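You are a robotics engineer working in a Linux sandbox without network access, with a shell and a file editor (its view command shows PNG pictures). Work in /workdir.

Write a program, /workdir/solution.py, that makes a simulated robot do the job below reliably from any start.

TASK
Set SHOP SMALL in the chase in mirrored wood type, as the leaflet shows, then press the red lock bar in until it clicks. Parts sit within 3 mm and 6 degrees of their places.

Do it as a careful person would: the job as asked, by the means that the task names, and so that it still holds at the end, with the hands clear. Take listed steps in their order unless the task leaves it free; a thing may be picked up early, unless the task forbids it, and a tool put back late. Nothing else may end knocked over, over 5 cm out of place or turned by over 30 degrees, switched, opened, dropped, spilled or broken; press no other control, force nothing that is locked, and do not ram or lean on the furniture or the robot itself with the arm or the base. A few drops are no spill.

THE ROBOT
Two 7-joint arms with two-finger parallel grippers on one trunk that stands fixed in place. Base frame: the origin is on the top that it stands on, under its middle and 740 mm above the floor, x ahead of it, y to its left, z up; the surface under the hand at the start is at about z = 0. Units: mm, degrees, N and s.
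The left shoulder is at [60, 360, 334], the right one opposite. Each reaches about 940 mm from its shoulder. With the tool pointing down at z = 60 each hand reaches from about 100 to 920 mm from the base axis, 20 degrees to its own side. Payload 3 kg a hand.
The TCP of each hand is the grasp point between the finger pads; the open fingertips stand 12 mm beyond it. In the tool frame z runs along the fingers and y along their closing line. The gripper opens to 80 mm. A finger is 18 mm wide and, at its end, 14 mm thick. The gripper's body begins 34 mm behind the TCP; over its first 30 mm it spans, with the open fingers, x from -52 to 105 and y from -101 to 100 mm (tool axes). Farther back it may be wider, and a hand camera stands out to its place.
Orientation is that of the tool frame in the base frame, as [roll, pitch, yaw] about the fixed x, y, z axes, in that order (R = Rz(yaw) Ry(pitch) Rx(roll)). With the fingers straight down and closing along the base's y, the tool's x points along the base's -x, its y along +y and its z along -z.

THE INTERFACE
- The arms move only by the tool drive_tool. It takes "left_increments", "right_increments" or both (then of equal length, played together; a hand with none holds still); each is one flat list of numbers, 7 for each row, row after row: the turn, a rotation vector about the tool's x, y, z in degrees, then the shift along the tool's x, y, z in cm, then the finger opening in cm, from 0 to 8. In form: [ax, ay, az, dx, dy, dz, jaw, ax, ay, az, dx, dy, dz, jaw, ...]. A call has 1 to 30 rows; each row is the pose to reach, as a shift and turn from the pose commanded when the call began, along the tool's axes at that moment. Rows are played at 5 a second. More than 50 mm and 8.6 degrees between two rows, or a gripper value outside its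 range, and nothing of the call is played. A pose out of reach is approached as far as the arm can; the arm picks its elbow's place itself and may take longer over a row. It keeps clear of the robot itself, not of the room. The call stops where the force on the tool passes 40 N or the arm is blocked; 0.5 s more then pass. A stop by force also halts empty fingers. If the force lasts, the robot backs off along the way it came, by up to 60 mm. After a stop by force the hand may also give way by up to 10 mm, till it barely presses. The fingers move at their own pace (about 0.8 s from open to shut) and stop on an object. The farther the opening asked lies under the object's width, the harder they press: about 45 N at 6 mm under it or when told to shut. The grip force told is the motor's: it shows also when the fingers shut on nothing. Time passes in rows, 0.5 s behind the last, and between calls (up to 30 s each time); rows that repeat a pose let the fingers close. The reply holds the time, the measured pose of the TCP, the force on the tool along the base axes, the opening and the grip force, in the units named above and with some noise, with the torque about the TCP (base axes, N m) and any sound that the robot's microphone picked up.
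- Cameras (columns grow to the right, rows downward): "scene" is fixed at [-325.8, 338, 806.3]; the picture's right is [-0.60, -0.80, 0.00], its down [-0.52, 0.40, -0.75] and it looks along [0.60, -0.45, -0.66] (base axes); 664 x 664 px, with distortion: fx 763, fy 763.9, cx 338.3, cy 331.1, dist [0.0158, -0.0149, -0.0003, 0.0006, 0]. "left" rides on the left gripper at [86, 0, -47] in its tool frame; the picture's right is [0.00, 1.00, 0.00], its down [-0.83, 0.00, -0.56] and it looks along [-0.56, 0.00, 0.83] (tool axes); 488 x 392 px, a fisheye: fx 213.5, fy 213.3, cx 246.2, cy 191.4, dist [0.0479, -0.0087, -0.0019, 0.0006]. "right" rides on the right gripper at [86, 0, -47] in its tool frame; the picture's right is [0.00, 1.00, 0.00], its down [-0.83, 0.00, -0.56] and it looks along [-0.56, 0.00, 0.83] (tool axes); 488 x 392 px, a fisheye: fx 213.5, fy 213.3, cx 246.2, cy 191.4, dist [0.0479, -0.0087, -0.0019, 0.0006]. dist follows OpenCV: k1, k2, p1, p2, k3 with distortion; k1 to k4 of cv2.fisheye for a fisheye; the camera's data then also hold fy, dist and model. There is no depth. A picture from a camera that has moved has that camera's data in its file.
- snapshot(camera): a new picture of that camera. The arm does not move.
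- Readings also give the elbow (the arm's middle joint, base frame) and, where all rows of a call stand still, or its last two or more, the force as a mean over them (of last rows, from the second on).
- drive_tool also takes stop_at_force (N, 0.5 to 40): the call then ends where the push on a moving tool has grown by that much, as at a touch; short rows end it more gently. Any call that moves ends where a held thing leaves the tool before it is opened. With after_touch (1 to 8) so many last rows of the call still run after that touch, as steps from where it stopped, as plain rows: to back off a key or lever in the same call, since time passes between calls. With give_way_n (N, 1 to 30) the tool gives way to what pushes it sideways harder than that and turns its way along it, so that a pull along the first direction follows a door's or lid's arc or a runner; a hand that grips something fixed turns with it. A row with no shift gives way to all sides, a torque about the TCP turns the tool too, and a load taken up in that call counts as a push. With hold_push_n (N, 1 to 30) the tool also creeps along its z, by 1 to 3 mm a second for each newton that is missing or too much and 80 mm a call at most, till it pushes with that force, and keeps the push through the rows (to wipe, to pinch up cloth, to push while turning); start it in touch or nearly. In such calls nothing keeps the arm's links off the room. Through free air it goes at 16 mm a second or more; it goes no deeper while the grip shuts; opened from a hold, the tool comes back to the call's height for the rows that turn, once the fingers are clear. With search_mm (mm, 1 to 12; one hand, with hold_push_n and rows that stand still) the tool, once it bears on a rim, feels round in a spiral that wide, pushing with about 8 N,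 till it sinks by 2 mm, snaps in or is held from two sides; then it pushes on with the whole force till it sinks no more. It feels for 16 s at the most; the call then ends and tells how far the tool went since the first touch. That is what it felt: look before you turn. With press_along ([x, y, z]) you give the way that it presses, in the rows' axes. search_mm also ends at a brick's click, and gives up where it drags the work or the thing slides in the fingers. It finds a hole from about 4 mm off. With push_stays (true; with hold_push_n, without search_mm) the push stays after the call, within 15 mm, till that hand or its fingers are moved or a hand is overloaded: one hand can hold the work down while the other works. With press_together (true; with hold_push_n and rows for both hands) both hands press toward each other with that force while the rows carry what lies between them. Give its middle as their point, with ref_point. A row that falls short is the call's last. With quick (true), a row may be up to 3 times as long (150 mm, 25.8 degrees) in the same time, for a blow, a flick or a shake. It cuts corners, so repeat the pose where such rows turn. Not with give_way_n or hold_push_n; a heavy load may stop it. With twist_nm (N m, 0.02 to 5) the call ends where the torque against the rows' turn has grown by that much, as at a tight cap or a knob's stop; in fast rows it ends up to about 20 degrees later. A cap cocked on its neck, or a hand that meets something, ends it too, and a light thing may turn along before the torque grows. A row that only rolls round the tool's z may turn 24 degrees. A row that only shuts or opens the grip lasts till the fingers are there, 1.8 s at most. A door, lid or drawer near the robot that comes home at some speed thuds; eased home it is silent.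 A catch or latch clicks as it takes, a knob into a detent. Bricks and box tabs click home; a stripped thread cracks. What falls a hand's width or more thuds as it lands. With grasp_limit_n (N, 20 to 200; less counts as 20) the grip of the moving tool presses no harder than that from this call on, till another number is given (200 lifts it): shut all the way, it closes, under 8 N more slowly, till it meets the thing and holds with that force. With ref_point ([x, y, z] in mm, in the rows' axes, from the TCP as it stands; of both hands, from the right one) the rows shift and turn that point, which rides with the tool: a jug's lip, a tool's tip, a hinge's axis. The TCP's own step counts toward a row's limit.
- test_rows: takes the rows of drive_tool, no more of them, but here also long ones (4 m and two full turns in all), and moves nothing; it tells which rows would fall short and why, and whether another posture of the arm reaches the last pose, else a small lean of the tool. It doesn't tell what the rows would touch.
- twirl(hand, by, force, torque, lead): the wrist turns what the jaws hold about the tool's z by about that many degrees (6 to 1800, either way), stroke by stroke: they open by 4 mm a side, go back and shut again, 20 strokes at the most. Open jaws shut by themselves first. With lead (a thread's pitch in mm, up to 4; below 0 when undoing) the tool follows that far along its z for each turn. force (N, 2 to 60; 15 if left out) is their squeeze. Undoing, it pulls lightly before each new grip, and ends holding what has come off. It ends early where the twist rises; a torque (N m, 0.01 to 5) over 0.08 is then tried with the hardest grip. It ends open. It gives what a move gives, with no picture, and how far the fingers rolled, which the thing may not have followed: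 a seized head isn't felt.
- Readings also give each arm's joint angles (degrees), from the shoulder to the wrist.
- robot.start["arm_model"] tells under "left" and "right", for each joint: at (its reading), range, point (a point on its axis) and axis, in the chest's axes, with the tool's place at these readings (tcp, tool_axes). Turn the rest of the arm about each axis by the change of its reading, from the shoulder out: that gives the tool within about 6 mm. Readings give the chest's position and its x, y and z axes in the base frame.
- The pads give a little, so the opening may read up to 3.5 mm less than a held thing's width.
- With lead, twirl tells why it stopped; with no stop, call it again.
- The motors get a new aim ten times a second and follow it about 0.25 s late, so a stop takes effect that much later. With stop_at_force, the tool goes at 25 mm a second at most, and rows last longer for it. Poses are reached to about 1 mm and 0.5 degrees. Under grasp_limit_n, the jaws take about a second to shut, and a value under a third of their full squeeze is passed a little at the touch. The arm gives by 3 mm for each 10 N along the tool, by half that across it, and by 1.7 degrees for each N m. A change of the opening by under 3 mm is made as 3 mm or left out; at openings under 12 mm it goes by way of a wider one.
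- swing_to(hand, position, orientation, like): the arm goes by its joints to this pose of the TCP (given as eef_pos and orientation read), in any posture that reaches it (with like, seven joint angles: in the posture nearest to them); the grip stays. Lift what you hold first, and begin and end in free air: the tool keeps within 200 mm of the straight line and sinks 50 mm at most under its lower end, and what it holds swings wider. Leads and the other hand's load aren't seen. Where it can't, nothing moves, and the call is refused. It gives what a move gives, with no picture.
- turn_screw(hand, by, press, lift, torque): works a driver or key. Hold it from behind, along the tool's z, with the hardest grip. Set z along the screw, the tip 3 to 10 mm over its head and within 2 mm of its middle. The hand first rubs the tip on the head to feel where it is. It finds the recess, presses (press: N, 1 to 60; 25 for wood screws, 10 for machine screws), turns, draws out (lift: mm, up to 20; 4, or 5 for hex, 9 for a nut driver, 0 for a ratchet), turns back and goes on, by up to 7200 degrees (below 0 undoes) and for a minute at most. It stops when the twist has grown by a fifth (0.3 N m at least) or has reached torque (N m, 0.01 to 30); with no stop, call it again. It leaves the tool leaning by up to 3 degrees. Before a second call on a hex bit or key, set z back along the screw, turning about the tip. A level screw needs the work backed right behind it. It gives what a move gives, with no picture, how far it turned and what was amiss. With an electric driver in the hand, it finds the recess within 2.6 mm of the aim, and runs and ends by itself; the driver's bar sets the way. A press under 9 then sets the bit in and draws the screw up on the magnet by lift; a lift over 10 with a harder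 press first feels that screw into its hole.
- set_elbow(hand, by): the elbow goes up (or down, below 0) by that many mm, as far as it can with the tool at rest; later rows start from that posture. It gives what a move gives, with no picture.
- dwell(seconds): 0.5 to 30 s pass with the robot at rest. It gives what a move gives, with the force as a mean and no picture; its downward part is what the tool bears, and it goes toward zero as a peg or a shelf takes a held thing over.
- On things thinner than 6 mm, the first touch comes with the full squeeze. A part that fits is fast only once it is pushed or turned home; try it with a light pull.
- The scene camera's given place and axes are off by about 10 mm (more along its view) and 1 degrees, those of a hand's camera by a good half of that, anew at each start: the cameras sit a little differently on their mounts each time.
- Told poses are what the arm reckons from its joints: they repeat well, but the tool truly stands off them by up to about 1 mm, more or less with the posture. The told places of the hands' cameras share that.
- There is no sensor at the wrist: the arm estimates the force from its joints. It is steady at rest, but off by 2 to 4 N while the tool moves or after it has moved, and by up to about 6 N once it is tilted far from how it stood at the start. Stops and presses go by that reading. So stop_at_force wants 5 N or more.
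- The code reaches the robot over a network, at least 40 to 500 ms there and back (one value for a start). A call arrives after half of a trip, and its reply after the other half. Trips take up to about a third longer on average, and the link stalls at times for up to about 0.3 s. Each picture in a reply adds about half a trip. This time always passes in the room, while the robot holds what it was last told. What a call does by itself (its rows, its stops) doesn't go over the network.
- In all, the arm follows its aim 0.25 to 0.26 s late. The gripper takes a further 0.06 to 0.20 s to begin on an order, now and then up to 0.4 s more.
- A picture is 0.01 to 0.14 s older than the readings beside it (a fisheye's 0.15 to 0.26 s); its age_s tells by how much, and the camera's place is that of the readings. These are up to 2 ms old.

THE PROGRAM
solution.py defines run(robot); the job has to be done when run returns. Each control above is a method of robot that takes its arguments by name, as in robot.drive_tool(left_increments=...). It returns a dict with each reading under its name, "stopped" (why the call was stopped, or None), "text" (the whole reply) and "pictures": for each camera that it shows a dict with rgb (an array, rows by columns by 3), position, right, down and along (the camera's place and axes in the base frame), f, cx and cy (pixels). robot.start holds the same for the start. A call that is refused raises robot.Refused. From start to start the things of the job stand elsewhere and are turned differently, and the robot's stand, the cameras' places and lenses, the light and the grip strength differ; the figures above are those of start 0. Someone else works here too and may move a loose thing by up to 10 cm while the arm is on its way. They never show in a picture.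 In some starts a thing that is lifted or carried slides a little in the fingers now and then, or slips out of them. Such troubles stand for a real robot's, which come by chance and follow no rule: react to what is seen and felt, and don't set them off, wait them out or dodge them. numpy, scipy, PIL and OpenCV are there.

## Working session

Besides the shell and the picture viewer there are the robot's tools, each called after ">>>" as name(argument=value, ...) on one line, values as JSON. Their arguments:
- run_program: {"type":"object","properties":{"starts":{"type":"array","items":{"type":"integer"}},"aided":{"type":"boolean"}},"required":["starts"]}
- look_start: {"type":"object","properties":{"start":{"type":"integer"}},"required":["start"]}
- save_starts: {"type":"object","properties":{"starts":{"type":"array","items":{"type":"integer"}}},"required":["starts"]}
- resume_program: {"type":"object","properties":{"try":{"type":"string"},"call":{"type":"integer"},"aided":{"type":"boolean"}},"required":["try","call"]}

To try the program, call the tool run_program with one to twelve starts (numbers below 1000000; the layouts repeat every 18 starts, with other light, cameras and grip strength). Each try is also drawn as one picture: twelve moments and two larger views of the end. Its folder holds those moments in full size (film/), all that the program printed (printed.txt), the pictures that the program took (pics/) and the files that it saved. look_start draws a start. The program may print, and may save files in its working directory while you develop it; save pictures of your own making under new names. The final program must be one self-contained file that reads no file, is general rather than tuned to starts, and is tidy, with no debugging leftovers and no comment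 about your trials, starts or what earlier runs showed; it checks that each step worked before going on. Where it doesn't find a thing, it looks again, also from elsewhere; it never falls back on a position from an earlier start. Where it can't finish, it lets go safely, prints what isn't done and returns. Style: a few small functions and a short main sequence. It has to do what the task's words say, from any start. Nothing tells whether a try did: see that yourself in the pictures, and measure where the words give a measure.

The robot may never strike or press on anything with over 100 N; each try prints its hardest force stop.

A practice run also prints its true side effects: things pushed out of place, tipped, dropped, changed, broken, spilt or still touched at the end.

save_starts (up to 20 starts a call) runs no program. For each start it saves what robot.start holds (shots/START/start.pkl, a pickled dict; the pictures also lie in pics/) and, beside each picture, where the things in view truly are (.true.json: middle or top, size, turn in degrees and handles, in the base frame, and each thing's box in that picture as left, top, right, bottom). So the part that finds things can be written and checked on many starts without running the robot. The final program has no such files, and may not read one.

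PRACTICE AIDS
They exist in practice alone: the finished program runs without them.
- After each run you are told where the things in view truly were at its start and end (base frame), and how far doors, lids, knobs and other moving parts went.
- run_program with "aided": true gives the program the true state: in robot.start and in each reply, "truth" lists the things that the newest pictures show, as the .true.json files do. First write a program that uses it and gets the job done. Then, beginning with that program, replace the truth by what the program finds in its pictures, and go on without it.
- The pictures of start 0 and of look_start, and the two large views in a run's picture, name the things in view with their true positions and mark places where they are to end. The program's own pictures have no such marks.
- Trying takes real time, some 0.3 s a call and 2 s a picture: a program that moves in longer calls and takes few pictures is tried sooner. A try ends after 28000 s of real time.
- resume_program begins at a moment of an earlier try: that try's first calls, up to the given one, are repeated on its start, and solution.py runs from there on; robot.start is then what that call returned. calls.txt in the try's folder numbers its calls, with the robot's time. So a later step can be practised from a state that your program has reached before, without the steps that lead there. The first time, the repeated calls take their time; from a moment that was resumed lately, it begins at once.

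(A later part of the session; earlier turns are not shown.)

>>> run_program(starts=[82,83,84,85,86,87,88,89,90,91,92,93])

```text
start 82: the program ran to its end; ended at 921 s after 475 calls; force stops 0; side effects: none; picture: runs/038_start82/film.png
truly, at the start (base frame, mm): type letter s middle [350.0, 199.0, 12.0], turned -142.0 degrees; type letter h middle [458.0, 127.0, 12.0], turned 35.0 degrees; type letter o middle [226.0, 234.0, 12.0], turned 71.0 degrees; type letter p middle [507.0, -114.0, 12.0], turned -172.0 degrees; type letter s middle [250.0, -78.0, 12.0], turned 66.0 degrees; type letter m middle [461.0, 380.0, 12.0], turned 101.0 degrees; type letter a middle [185.0, -41.0, 12.0], turned 155.0 degrees; type letter l middle [172.0, 399.0, 12.0], turned 158.0 degrees; type letter l middle [176.0, 301.0, 12.0], turned 60.0 degrees; spacing block middle [408.0, -164.0, 9.0], turned 94.0 degrees; spacing strip middle [390.0, -275.0, 9.0], turned 138.0 degrees; lock bar middle [278.0, 24.0, 11.0], turned 90.0 degrees; type setting leaflet middle [645.0, -1.0, 133.0], turned -90.0 degrees
truly, at the end (base frame, mm): type letter s middle [364.0, -54.0, 18.0], turned -90.0 degrees; type letter h middle [416.0, -28.0, 18.0], turned 90.0 degrees; type letter o middle [417.0, -1.0, 18.0], turned 90.0 degrees; type letter p middle [417.0, 23.0, 18.0], turned -90.0 degrees; type letter s middle [416.0, -54.0, 18.0], turned 90.0 degrees; type letter m middle [364.0, -24.0, 18.0], turned -90.0 degrees; type letter a middle [364.0, 9.0, 18.0], turned -90.0 degrees; type letter l middle [364.0, 55.0, 18.0], turned -90.0 degrees; type letter l middle [364.0, 35.0, 18.0], turned -90.0 degrees; spacing block middle [417.0, 50.0, 15.0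], turned 90.0 degrees; spacing strip middle [390.0, -1.0, 15.0], turned 90.0 degrees; lock bar middle [333.0, 0.0, 24.0], turned -90.0 degrees; type setting leaflet middle [645.0, -1.0, 133.0], turned -90.0 degrees

start 83: the program ran to its end; ended at 1986 s after 789 calls; force stops 0; side effects: none; picture: runs/038_start83/film.png
truly, at the start (base frame, mm): type letter s middle [111.0, -208.0, 12.0], turned -126.0 degrees; type letter h middle [-79.0, -186.0, 12.0], turned 173.0 degrees; type letter o middle [312.0, -36.0, 12.0], turned -47.0 degrees; type letter p middle [166.0, 158.0, 12.0], turned 63.0 degrees; type letter s middle [224.0, -21.0, 12.0], turned 30.0 degrees; type letter m middle [24.0, -96.0, 12.0], turned 36.0 degrees; type letter a middle [132.0, 15.0, 12.0], turned -7.0 degrees; type letter l middle [118.0, -73.0, 12.0], turned 142.0 degrees; type letter l middle [20.0, 191.0, 12.0], turned -130.0 degrees; spacing block middle [428.0, -173.0, 9.0], turned 9.0 degrees; spacing strip middle [244.0, -332.0, 9.0], turned -43.0 degrees; lock bar middle [305.0, -471.0, 10.0], turned -126.0 degrees; type setting leaflet middle [452.0, 28.0, 133.0], turned -45.0 degrees
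truly, at the end (base frame, mm): type letter s middle [333.0, -168.0, 18.0], turned -45.0 degrees; type letter h middle [314.0, -149.0, 18.0], turned -45.0 degrees; type letter o middle [295.0, -130.0, 18.0], turned -45.0 degrees; type letter p middle [278.0, -113.0, 18.0], turned -45.0 degrees; type letter s middle [283.0, -217.0, 18.0], turned -45.0 degrees; type letter m middle [262.0, -197.0, 18.0], turned -45.0 degrees; type letter a middle [238.0, -174.0, 18.0], turned -45.0 degrees; type letter l middle [220.0, -155.0, 18.0], turned -45.0 degrees; type letter l middle [20.0, 191.0, 12.0], turned -130.0 degrees; spacing block middle [259.0, -95.0, 15.0], turned -45.0 degrees; spacing strip middle [276.0, -148.0, 15.0], turned 135.0 degrees; lock bar middle [305.0, -471.0, 10.0], turned -126.0 degrees
Not done: there is no way to grip the L. In the chase: S H O P block strip S M A L.

start 84: the program ran to its end; ended at 1014 s after 493 calls; force stops 0; side effects: none; picture: runs/038_start84/film.png
truly, at the start (base frame, mm): type letter s middle [313.0, 362.0, 12.0], turned 98.0 degrees; type letter h middle [180.0, 179.0, 12.0], turned 90.0 degrees; type letter o middle [319.0, 271.0, 12.0], turned -144.0 degrees; type letter p middle [464.0, 336.0, 12.0], turned 162.0 degrees; type letter s middle [503.0, -42.0, 12.0], turned -176.0 degrees; type letter m middle [412.0, 435.0, 12.0], turned 172.0 degrees; type letter a middle [256.0, 149.0, 12.0], turned -63.0 degrees; type letter l middle [172.0, 269.0, 12.0], turned -174.0 degrees; type letter l middle [250.0, -41.0, 12.0], turned 176.0 degrees; spacing block middle [241.0, -354.0, 9.0], turned -92.0 degrees; spacing strip middle [433.0, -340.0, 9.0], turned -128.0 degrees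; lock bar middle [219.0, -208.0, 10.0], turned 60.0 degrees; type setting leaflet middle [637.0, 12.0, 133.0], turned -87.0 degrees
truly, at the end (base frame, mm): type letter s middle [364.0, -54.0, 18.0], turned 90.0 degrees; type letter h middle [417.0, -28.0, 18.0], turned 90.0 degrees; type letter o middle [417.0, -1.0, 18.0], turned -90.0 degrees; type letter p middle [417.0, 24.0, 18.0], turned -90.0 degrees; type letter s middle [417.0, -54.0, 18.0], turned 90.0 degrees; type letter m middle [364.0, -24.0, 18.0], turned -90.0 degrees; type letter a middle [364.0, 9.0, 18.0], turned -90.0 degrees; type letter l middle [364.0, 56.0, 18.0], turned -90.0 degrees; type letter l middle [364.0, 36.0, 18.0], turned -90.0 degrees; spacing block middle [417.0, 50.0, 15.0], turned -90.0 degrees; spacing strip middle [391.0, -1.0, 15.0], turned -90.0 degrees; lock bar middle [333.0, 0.0, 24.0], turned -90.0 degrees; type setting leaflet middle [637.0, 12.0, 133.0], turned -87.0 degrees

start 85: the program ran to its end; ended at 864 s after 423 calls; force stops 0; side effects: none; picture: runs/038_start85/film.png
truly, at the start (base frame, mm): type letter s middle [353.0, 89.0, 12.0], turned 123.0 degrees; type letter h middle [341.0, 207.0, 12.0], turned -8.0 degrees; type letter o middle [447.0, -70.0, 12.0], turned -75.0 degrees; type letter p middle [279.0, 60.0, 12.0], turned -118.0 degrees; type letter s middle [507.0, 324.0, 12.0], turned -79.0 degrees; type letter m middle [160.0, -174.0, 12.0], turned 6.0 degrees; type letter a middle [137.0, -30.0, 12.0], turned -112.0 degrees; type letter l middle [465.0, 151.0, 12.0], turned -14.0 degrees; type letter l middle [270.0, 152.0, 12.0], turned 50.0 degrees; spacing block middle [281.0, -285.0, 9.0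], turned 117.0 degrees; spacing strip middle [407.0, -355.0, 9.0], turned 166.0 degrees; lock bar middle [229.0, -348.0, 10.0], turned 5.0 degrees; type setting leaflet middle [589.0, -100.0, 133.0], turned -90.0 degrees
truly, at the end (base frame, mm): type letter s middle [366.0, -154.0, 18.0], turned 90.0 degrees; type letter h middle [366.0, -128.0, 18.0], turned -90.0 degrees; type letter o middle [366.0, -101.0, 18.0], turned -90.0 degrees; type letter p middle [366.0, -77.0, 18.0], turned -90.0 degrees; type letter s middle [314.0, -154.0, 18.0], turned -90.0 degrees; type letter m middle [314.0, -124.0, 18.0], turned -90.0 degrees; type letter a middle [314.0, -91.0, 18.0], turned -90.0 degrees; type letter l middle [314.0, -45.0, 18.0], turned -90.0 degrees; type letter l middle [314.0, -65.0, 18.0], turned -90.0 degrees; spacing block middle [366.0, -51.0, 15.0], turned 90.0 degrees; spacing strip middle [340.0, -101.0, 15.0], turned 90.0 degrees; lock bar middle [283.0, -100.0, 24.0], turned -90.0 degrees; type setting leaflet middle [589.0, -100.0, 133.0], turned -90.0 degrees

start 86: the program ran to its end; ended at 786 s after 456 calls; force stops 0; side effects: none; picture: runs/038_start86/film.png
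truly, at the start (base frame, mm): type letter s middle [316.0, 242.0, 12.0], turned -97.0 degrees; type letter h middle [209.0, -15.0, 12.0], turned 10.0 degrees; type letter o middle [136.0, 185.0, 12.0], turned 100.0 degrees; type letter p middle [341.0, 134.0, 12.0], turned -172.0 degrees; type letter s middle [269.0, 357.0, 12.0], turned -157.0 degrees; type letter m middle [411.0, 174.0, 12.0], turned 135.0 degrees; type letter a middle [411.0, 89.0, 12.0], turned 16.0 degrees; type letter l middle [397.0, 354.0, 12.0], turned -22.0 degrees; spacing block middle [411.0, -197.0, 9.0], turned 121.0 degrees; spacing strip middle [98.0, -86.0, 9.0], turned -150.0 degrees; lock bar middle [233.0, -305.0, 10.0], turned 10.0 degrees; type setting leaflet middle [595.0, -27.0, 133.0], turned -90.0 degrees
truly, at the end (base frame, mm): type letter s middle [366.0, -104.0, 18.0], turned -90.0 degrees; type letter h middle [366.0, -78.0, 18.0], turned -90.0 degrees; type letter o middle [366.0, -51.0, 18.0], turned -90.0 degrees; type letter p middle [366.0, -26.0, 18.0], turned -90.0 degrees; type letter s middle [314.0, -104.0, 18.0], turned 90.0 degrees; type letter m middle [314.0, -74.0, 18.0], turned -90.0 degrees; type letter a middle [314.0, -41.0, 18.0], turned -90.0 degrees; type letter l middle [314.0, -15.0, 18.0], turned -90.0 degrees; type letter l middle [314.0, 5.0, 18.0], turned -90.0 degrees; spacing block middle [366.0, 0.0, 15.0], turned 90.0 degrees; spacing strip middle [340.0, -51.0, 15.0], turned 90.0 degrees; lock bar middle [283.0, -50.0, 24.0], turned -90.0 degrees; type setting leaflet middle [595.0, -27.0, 133.0], turned -90.0 degrees

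start 87: the program ran to its end; ended at 871 s after 440 calls; force stops 0; side effects: none; picture: runs/038_start87/film.png
truly, at the start (base frame, mm): type letter h middle [313.0, 45.0, 12.0], turned 9.0 degrees; type letter o middle [181.0, 104.0, 12.0], turned -44.0 degrees; type letter p middle [395.0, -315.0, 12.0], turned 163.0 degrees; type letter s middle [72.0, 241.0, 12.0], turned 32.0 degrees; type letter m middle [175.0, -139.0, 12.0], turned -178.0 degrees; type letter a middle [177.0, -248.0, 12.0], turned -75.0 degrees; type letter l middle [153.0, -50.0, 12.0], turned 39.0 degrees; type letter l middle [216.0, -17.0, 12.0], turned 119.0 degrees; spacing block middle [239.0, -278.0, 9.0], turned 23.0 degrees; spacing strip middle [374.0, -392.0, 9.0], turned 168.0 degrees; lock bar middle [151.0, -482.0, 10.0], turned 8.0 degrees; type setting leaflet middle [583.0, -168.0, 133.0], turned -91.0 degrees
truly, at the end (base frame, mm): type letter s middle [367.0, -204.0, 18.0], turned -90.0 degrees; type letter h middle [367.0, -178.0, 18.0], turned -90.0 degrees; type letter o middle [367.0, -151.0, 18.0], turned -90.0 degrees; type letter p middle [367.0, -126.0, 18.0], turned -90.0 degrees; type letter s middle [131.0, 283.0, 12.0], turned -27.0 degrees; type letter m middle [175.0, -139.0, 12.0], turned -178.0 degrees; type letter a middle [177.0, -248.0, 12.0], turned -75.0 degrees; type letter l middle [153.0, -50.0, 12.0], turned 39.0 degrees; type letter l middle [216.0, -17.0, 12.0], turned 119.0 degrees; spacing block middle [366.0, -100.0, 15.0], turned -90.0 degrees; spacing strip middle [340.0, -151.0, 15.0], turned -90.0 degrees; lock bar middle [151.0, -482.0, 10.0], turned 8.0 degrees
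Not done: there is no way to grip the S. In the chase: S H O P block strip.

start 88: the program ran to its end; ended at 704 s after 411 calls; force stops 0; side effects: none; picture: runs/038_start88/film.png
truly, at the start (base frame, mm): type letter s middle [240.0, 272.0, 12.0], turned 129.0 degrees; type letter h middle [389.0, 517.0, 12.0], turned -167.0 degrees; type letter o middle [325.0, 425.0, 12.0], turned -132.0 degrees; type letter p middle [251.0, -117.0, 12.0], turned 143.0 degrees; type letter s middle [433.0, 258.0, 12.0], turned -96.0 degrees; type letter m middle [464.0, -38.0, 12.0], turned 69.0 degrees; type letter a middle [490.0, 425.0, 12.0], turned 151.0 degrees; type letter l middle [60.0, 202.0, 12.0], turned -9.0 degrees; type letter l middle [257.0, 154.0, 12.0], turned -81.0 degrees; spacing block middle [432.0, -209.0, 9.0], turned -167.0 degrees; spacing strip middle [325.0, -65.0, 9.0], turned -7.0 degrees; lock bar middle [219.0, -205.0, 10.0], turned 4.0 degrees; type setting leaflet middle [653.0, 105.0, 133.0], turned -89.0 degrees
truly, at the end (base frame, mm): type letter s middle [364.0, 46.0, 18.0], turned -90.0 degrees; type letter h middle [416.0, 72.0, 18.0], turned 90.0 degrees; type letter o middle [416.0, 99.0, 18.0], turned -90.0 degrees; type letter p middle [417.0, 124.0, 18.0], turned -90.0 degrees; type letter s middle [417.0, 46.0, 18.0], turned -90.0 degrees; type letter m middle [364.0, 76.0, 18.0], turned -90.0 degrees; type letter a middle [364.0, 110.0, 18.0], turned -90.0 degrees; type letter l middle [365.0, 156.0, 18.0], turned -90.0 degrees; type letter l middle [364.0, 136.0, 18.0], turned -90.0 degrees; spacing block middle [417.0, 150.0, 15.0], turned -90.0 degrees; spacing strip middle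 [390.0, 99.0, 15.0], turned 90.0 degrees; lock bar middle [333.0, 100.0, 24.0], turned 90.0 degrees; type setting leaflet middle [653.0, 105.0, 133.0], turned -89.0 degrees

start 89: the program ran to its end; ended at 839 s after 468 calls; force stops 0; side effects: none; picture: runs/038_start89/film.png
truly, at the start (base frame, mm): type letter s middle [426.0, -185.0, 12.0], turned 8.0 degrees; type letter h middle [126.0, 53.0, 12.0], turned 69.0 degrees; type letter p middle [506.0, 314.0, 12.0], turned -57.0 degrees; type letter s middle [199.0, 15.0, 12.0], turned -167.0 degrees; type letter m middle [520.0, 248.0, 12.0], turned 124.0 degrees; type letter a middle [371.0, 185.0, 12.0], turned 120.0 degrees; type letter l middle [309.0, 332.0, 12.0], turned -54.0 degrees; type letter l middle [198.0, -120.0, 12.0], turned 20.0 degrees; spacing block middle [407.0, -344.0, 9.0], turned 79.0 degrees; spacing strip middle [282.0, -316.0, 9.0], turned -173.0 degrees; type setting leaflet middle [595.0, -13.0, 133.0], turned -89.0 degrees
truly, at the end (base frame, mm): type letter s middle [314.0, -104.0, 18.0], turned -90.0 degrees; type letter h middle [366.0, -78.0, 18.0], turned 90.0 degrees; type letter o middle [366.0, -51.0, 18.0], turned -90.0 degrees; type letter p middle [366.0, -27.0, 18.0], turned -90.0 degrees; type letter s middle [366.0, -104.0, 18.0], turned -90.0 degrees; type letter m middle [314.0, -74.0, 18.0], turned -90.0 degrees; type letter a middle [314.0, -41.0, 18.0], turned -90.0 degrees; type letter l middle [314.0, 5.0, 18.0], turned -90.0 degrees; type letter l middle [314.0, -15.0, 18.0], turned -90.0 degrees; spacing block middle [366.0, 0.0, 15.0], turned 90.0 degrees; spacing strip middle [340.0, -51.0, 15.0], turned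 -90.0 degrees; lock bar middle [283.0, -50.0, 24.0], turned -90.0 degrees; type setting leaflet middle [595.0, -13.0, 133.0], turned -89.0 degrees

start 90: the program ran to its end; ended at 945 s after 518 calls; force stops 0; side effects: none; picture: runs/038_start90/film.png
truly, at the start (base frame, mm): type letter s middle [154.0, 72.0, 12.0], turned -139.0 degrees; type letter h middle [566.0, 221.0, 12.0], turned -111.0 degrees; type letter o middle [283.0, 16.0, 12.0], turned -52.0 degrees; type letter p middle [397.0, 154.0, 12.0], turned -87.0 degrees; type letter s middle [404.0, 13.0, 12.0], turned 56.0 degrees; type letter m middle [562.0, 155.0, 12.0], turned 139.0 degrees; type letter a middle [236.0, -219.0, 12.0], turned -84.0 degrees; type letter l middle [136.0, 157.0, 12.0], turned 152.0 degrees; type letter l middle [320.0, 227.0, 12.0], turned -82.0 degrees; spacing block middle [300.0, -401.0, 9.0], turned -155.0 degrees; spacing strip middle [256.0, -299.0, 9.0], turned -171.0 degrees; lock bar middle [577.0, -453.0, 10.0], turned 119.0 degrees; type setting leaflet middle [605.0, -124.0, 133.0], turned -81.0 degrees
truly, at the end (base frame, mm): type letter s middle [364.0, -204.0, 18.0], turned 90.0 degrees; type letter h middle [417.0, -178.0, 18.0], turned -90.0 degrees; type letter o middle [417.0, -151.0, 18.0], turned -90.0 degrees; type letter p middle [417.0, -126.0, 18.0], turned -90.0 degrees; type letter s middle [417.0, -204.0, 18.0], turned 90.0 degrees; type letter m middle [364.0, -174.0, 18.0], turned -90.0 degrees; type letter a middle [364.0, -140.0, 18.0], turned -90.0 degrees; type letter l middle [364.0, -94.0, 18.0], turned -90.0 degrees; type letter l middle [364.0, -114.0, 18.0], turned -90.0 degrees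; spacing block middle [417.0, -100.0, 15.0], turned 90.0 degrees; spacing strip middle [391.0, -150.0, 15.0], turned -90.0 degrees; lock bar middle [333.0, -150.0, 24.0], turned 90.0 degrees; type setting leaflet middle [605.0, -124.0, 133.0], turned -81.0 degrees

start 91: the program ran to its end; ended at 804 s after 431 calls; force stops 0; side effects: none; picture: runs/038_start91/film.png
truly, at the start (base frame, mm): type letter s middle [246.0, 0.0, 12.0], turned -5.0 degrees; type letter h middle [303.0, 168.0, 12.0], turned -132.0 degrees; type letter o middle [373.0, 241.0, 12.0], turned 105.0 degrees; type letter p middle [460.0, 165.0, 12.0], turned 60.0 degrees; type letter s middle [596.0, 150.0, 12.0], turned -56.0 degrees; type letter m middle [456.0, 33.0, 12.0], turned -105.0 degrees; type letter a middle [230.0, 126.0, 12.0], turned -9.0 degrees; type letter l middle [393.0, 117.0, 12.0], turned 95.0 degrees; type letter l middle [336.0, 66.0, 12.0], turned 145.0 degrees; spacing block middle [236.0, -285.0, 9.0], turned 15.0 degrees; spacing strip middle [284.0, -476.0, 9.0], turned -98.0 degrees; lock bar middle [181.0, -154.0, 10.0], turned 46.0 degrees; type setting leaflet middle [633.0, -114.0, 133.0], turned -86.0 degrees
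truly, at the end (base frame, mm): type letter s middle [416.0, -154.0, 18.0], turned -90.0 degrees; type letter h middle [416.0, -128.0, 18.0], turned -90.0 degrees; type letter o middle [416.0, -101.0, 18.0], turned 90.0 degrees; type letter p middle [416.0, -76.0, 18.0], turned -90.0 degrees; type letter s middle [364.0, -154.0, 18.0], turned -90.0 degrees; type letter m middle [364.0, -124.0, 18.0], turned -90.0 degrees; type letter a middle [364.0, -90.0, 18.0], turned -90.0 degrees; type letter l middle [365.0, -44.0, 18.0], turned -90.0 degrees; type letter l middle [364.0, -65.0, 18.0], turned -90.0 degrees; spacing block middle [416.0, -50.0, 15.0], turned -90.0 degrees; spacing strip middle [390.0, -100.0, 15.0], turned -90.0 degrees; lock bar middle [333.0, -100.0, 24.0], turned -90.0 degrees; type setting leaflet middle [633.0, -114.0, 133.0], turned -86.0 degrees

start 92: the program ran to its end; ended at 993 s after 497 calls; force stops 0; side effects: none; picture: runs/038_start92/film.png
truly, at the start (base frame, mm): type letter s middle [489.0, 232.0, 12.0], turned -3.0 degrees; type letter h middle [161.0, 194.0, 12.0], turned 102.0 degrees; type letter o middle [213.0, 325.0, 12.0], turned 37.0 degrees; type letter p middle [233.0, 30.0, 12.0], turned 144.0 degrees; type letter s middle [427.0, 234.0, 12.0], turned 167.0 degrees; type letter m middle [468.0, 137.0, 12.0], turned -161.0 degrees; type letter a middle [509.0, 11.0, 12.0], turned 171.0 degrees; type letter l middle [416.0, 59.0, 12.0], turned 177.0 degrees; type letter l middle [225.0, 109.0, 12.0], turned -141.0 degrees; spacing block middle [478.0, -252.0, 9.0], turned -154.0 degrees; spacing strip middle [201.0, -300.0, 9.0], turned 11.0 degrees; lock bar middle [185.0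, -166.0, 10.0], turned -14.0 degrees; type setting leaflet middle [650.0, -51.0, 133.0], turned -91.0 degrees
truly, at the end (base frame, mm): type letter s middle [365.0, -154.0, 18.0], turned -90.0 degrees; type letter h middle [417.0, -128.0, 18.0], turned -90.0 degrees; type letter o middle [417.0, -101.0, 18.0], turned -90.0 degrees; type letter p middle [417.0, -76.0, 18.0], turned -90.0 degrees; type letter s middle [417.0, -154.0, 18.0], turned 90.0 degrees; type letter m middle [364.0, -124.0, 18.0], turned -90.0 degrees; type letter a middle [365.0, -91.0, 18.0], turned -90.0 degrees; type letter l middle [364.0, -65.0, 18.0], turned -90.0 degrees; type letter l middle [364.0, -45.0, 18.0], turned -90.0 degrees; spacing block middle [416.0, -50.0, 15.0], turned -90.0 degrees; spacing strip middle [391.0, -100.0, 15.0], turned -90.0 degrees; lock bar middle [333.0, -100.0, 24.0], turned -90.0 degrees; type setting leaflet middle [650.0, -51.0, 133.0], turned -91.0 degrees

start 93: the program ran to its end; ended at 725 s after 432 calls; force stops 0; side effects: none; picture: runs/038_start93/film.png
truly, at the start (base frame, mm): type letter s middle [514.0, 273.0, 12.0], turned 50.0 degrees; type letter h middle [426.0, 333.0, 12.0], turned -21.0 degrees; type letter o middle [233.0, 118.0, 12.0], turned 73.0 degrees; type letter p middle [398.0, 412.0, 12.0], turned -52.0 degrees; type letter s middle [280.0, 316.0, 12.0], turned -180.0 degrees; type letter m middle [424.0, 228.0, 12.0], turned 159.0 degrees; type letter a middle [197.0, -70.0, 12.0], turned 30.0 degrees; type letter l middle [259.0, 245.0, 12.0], turned -173.0 degrees; type letter l middle [343.0, 157.0, 12.0], turned -178.0 degrees; spacing block middle [478.0, -306.0,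 9.0], turned -125.0 degrees; spacing strip middle [395.0, -265.0, 9.0], turned -84.0 degrees; lock bar middle [167.0, -191.0, 10.0], turned -50.0 degrees; type setting leaflet middle [615.0, -8.0, 133.0], turned -89.0 degrees
truly, at the end (base frame, mm): type letter s middle [416.0, -54.0, 18.0], turned 90.0 degrees; type letter h middle [416.0, -28.0, 18.0], turned -90.0 degrees; type letter o middle [417.0, -1.0, 18.0], turned 90.0 degrees; type letter p middle [417.0, 24.0, 18.0], turned -90.0 degrees; type letter s middle [364.0, -54.0, 18.0], turned 90.0 degrees; type letter m middle [364.0, -24.0, 18.0], turned -90.0 degrees; type letter a middle [364.0, 9.0, 18.0], turned -90.0 degrees; type letter l middle [365.0, 55.0, 18.0], turned -90.0 degrees; type letter l middle [365.0, 35.0, 18.0], turned -90.0 degrees; spacing block middle [417.0, 50.0, 15.0], turned -90.0 degrees; spacing strip middle [390.0, -1.0, 15.0], turned -90.0 degrees; lock bar middle [333.0, 0.0, 24.0], turned -90.0 degrees; type setting leaflet middle [615.0, -8.0, 133.0], turned -89.0 degrees
```

View /workdir/runs/038_start83/film.png

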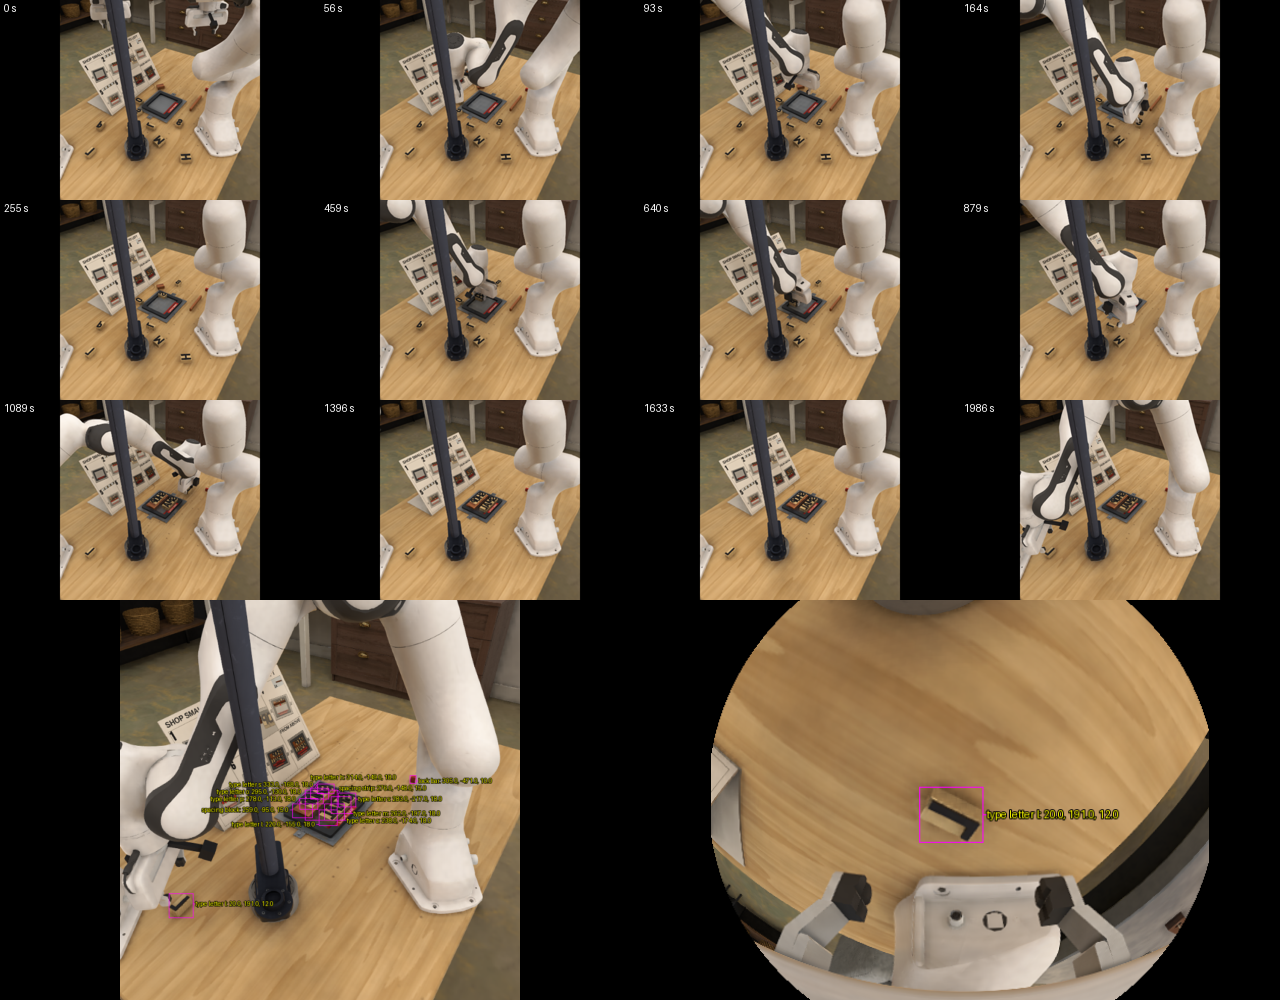

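View /workdir/runs/038_start87/film.png

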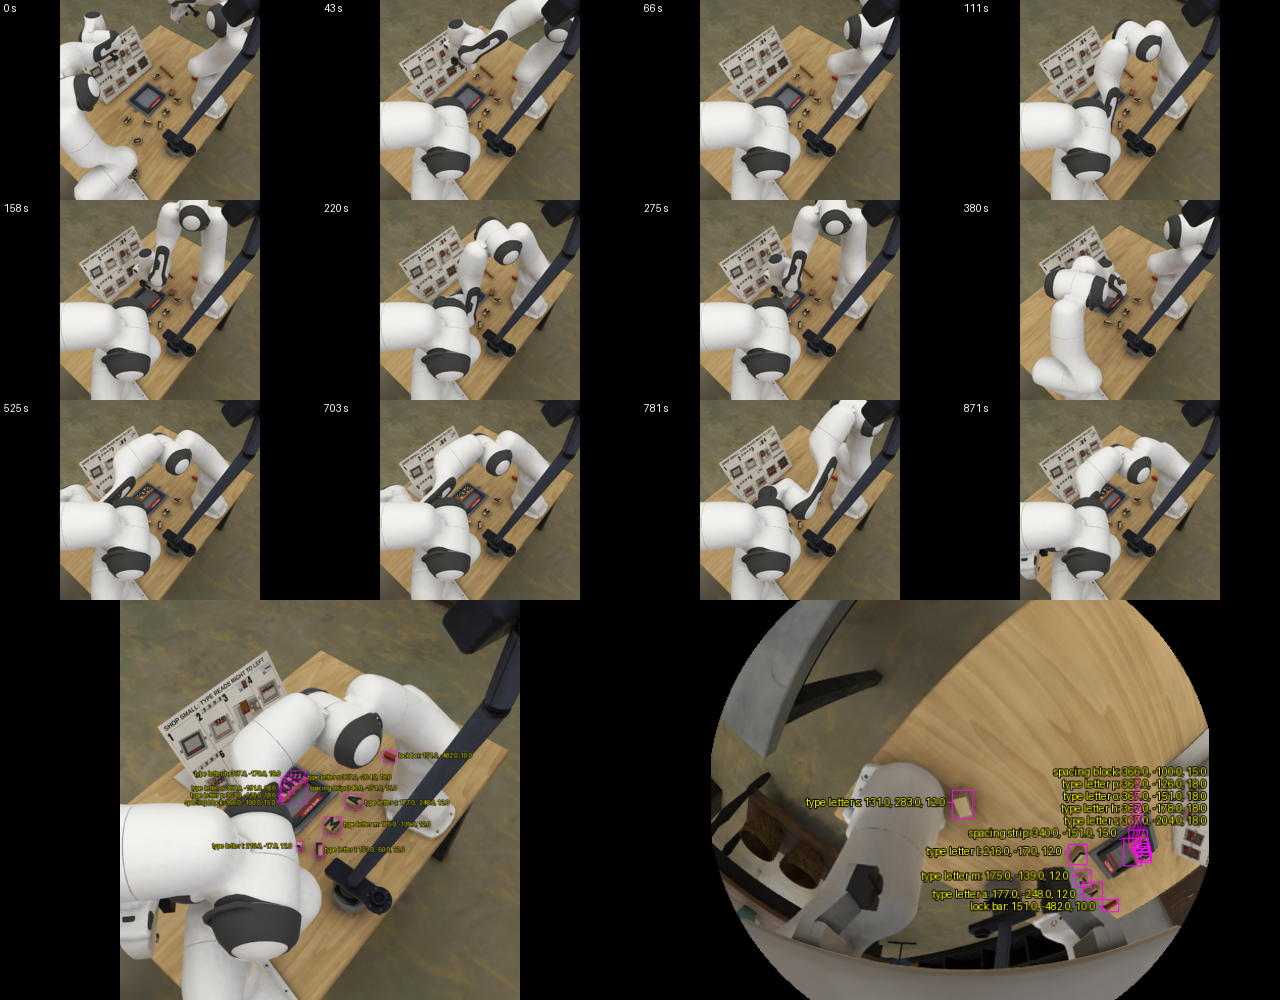

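```bash
cd /workdir; cp solution.py dev/final_v2.py; for s in 83 87; do echo == $s; cat runs/038_start$s/printed.txt; ls runs/038_start$s; ls runs/038_start$s/pics | wc -l; tail -30 runs/038_start$s/calls.txt | cut -c1-200; done
```

```text
== 83
Not done: there is no way to grip the L. In the chase: S H O P block strip S M A L.
calls.txt
film
film.png
pics
printed.txt
solution.py
288
754 1892.1 s snapshot
755 1895.8 s swing_to
756 1899.0 s swing_to
757 1900.3 s drive_tool
758 1900.7 s snapshot
759 1904.9 s swing_to
760 1906.5 s swing_to
761 1907.8 s drive_tool
762 1908.2 s snapshot
763 1910.8 s swing_to
764 1912.8 s swing_to
765 1914.1 s drive_tool
766 1914.5 s snapshot
767 1927.6 s swing_to
768 1929.7 s swing_to
769 1931.8 s swing_to
770 1934.1 s swing_to
771 1937.6 s swing_to
772 1939.7 s swing_to
773 1942.6 s swing_to
774 1945.1 s drive_tool
775 1946.4 s drive_tool
776 1946.8 s snapshot
777 1959.9 s drive_tool
778 1961.2 s drive_tool
779 1961.6 s snapshot
780 1982.3 s swing_to
781 1983.6 s drive_tool
782 1984.0 s snapshot
783 1986.0 s drive_tool
== 87
Not done: there is no way to grip the S. In the chase: S H O P block strip.
calls.txt
film
film.png
pics
printed.txt
solution.py
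178
411 817.8 s drive_tool
412 818.0 s snapshot
413 820.2 s swing_to
414 822.7 s swing_to
415 823.9 s drive_tool
416 824.1 s snapshot
417 826.5 s swing_to
418 827.6 s drive_tool
419 827.9 s snapshot
420 830.2 s swing_to
421 832.0 s swing_to
422 833.1 s drive_tool
423 833.3 s snapshot
424 847.0 s swing_to
425 849.1 s swing_to
426 851.2 s swing_to
427 853.2 s swing_to
428 854.4 s drive_tool
429 854.6 s snapshot
430 856.7 s swing_to
431 859.4 s swing_to
432 860.5 s drive_tool
433 860.8 s snapshot
434 863.2 s swing_to
435 864.3 s drive_tool
436 864.5 s snapshot
437 867.6 s swing_to
438 869.5 s swing_to
439 870.7 s drive_tool
440 870.9 s snapshot
```

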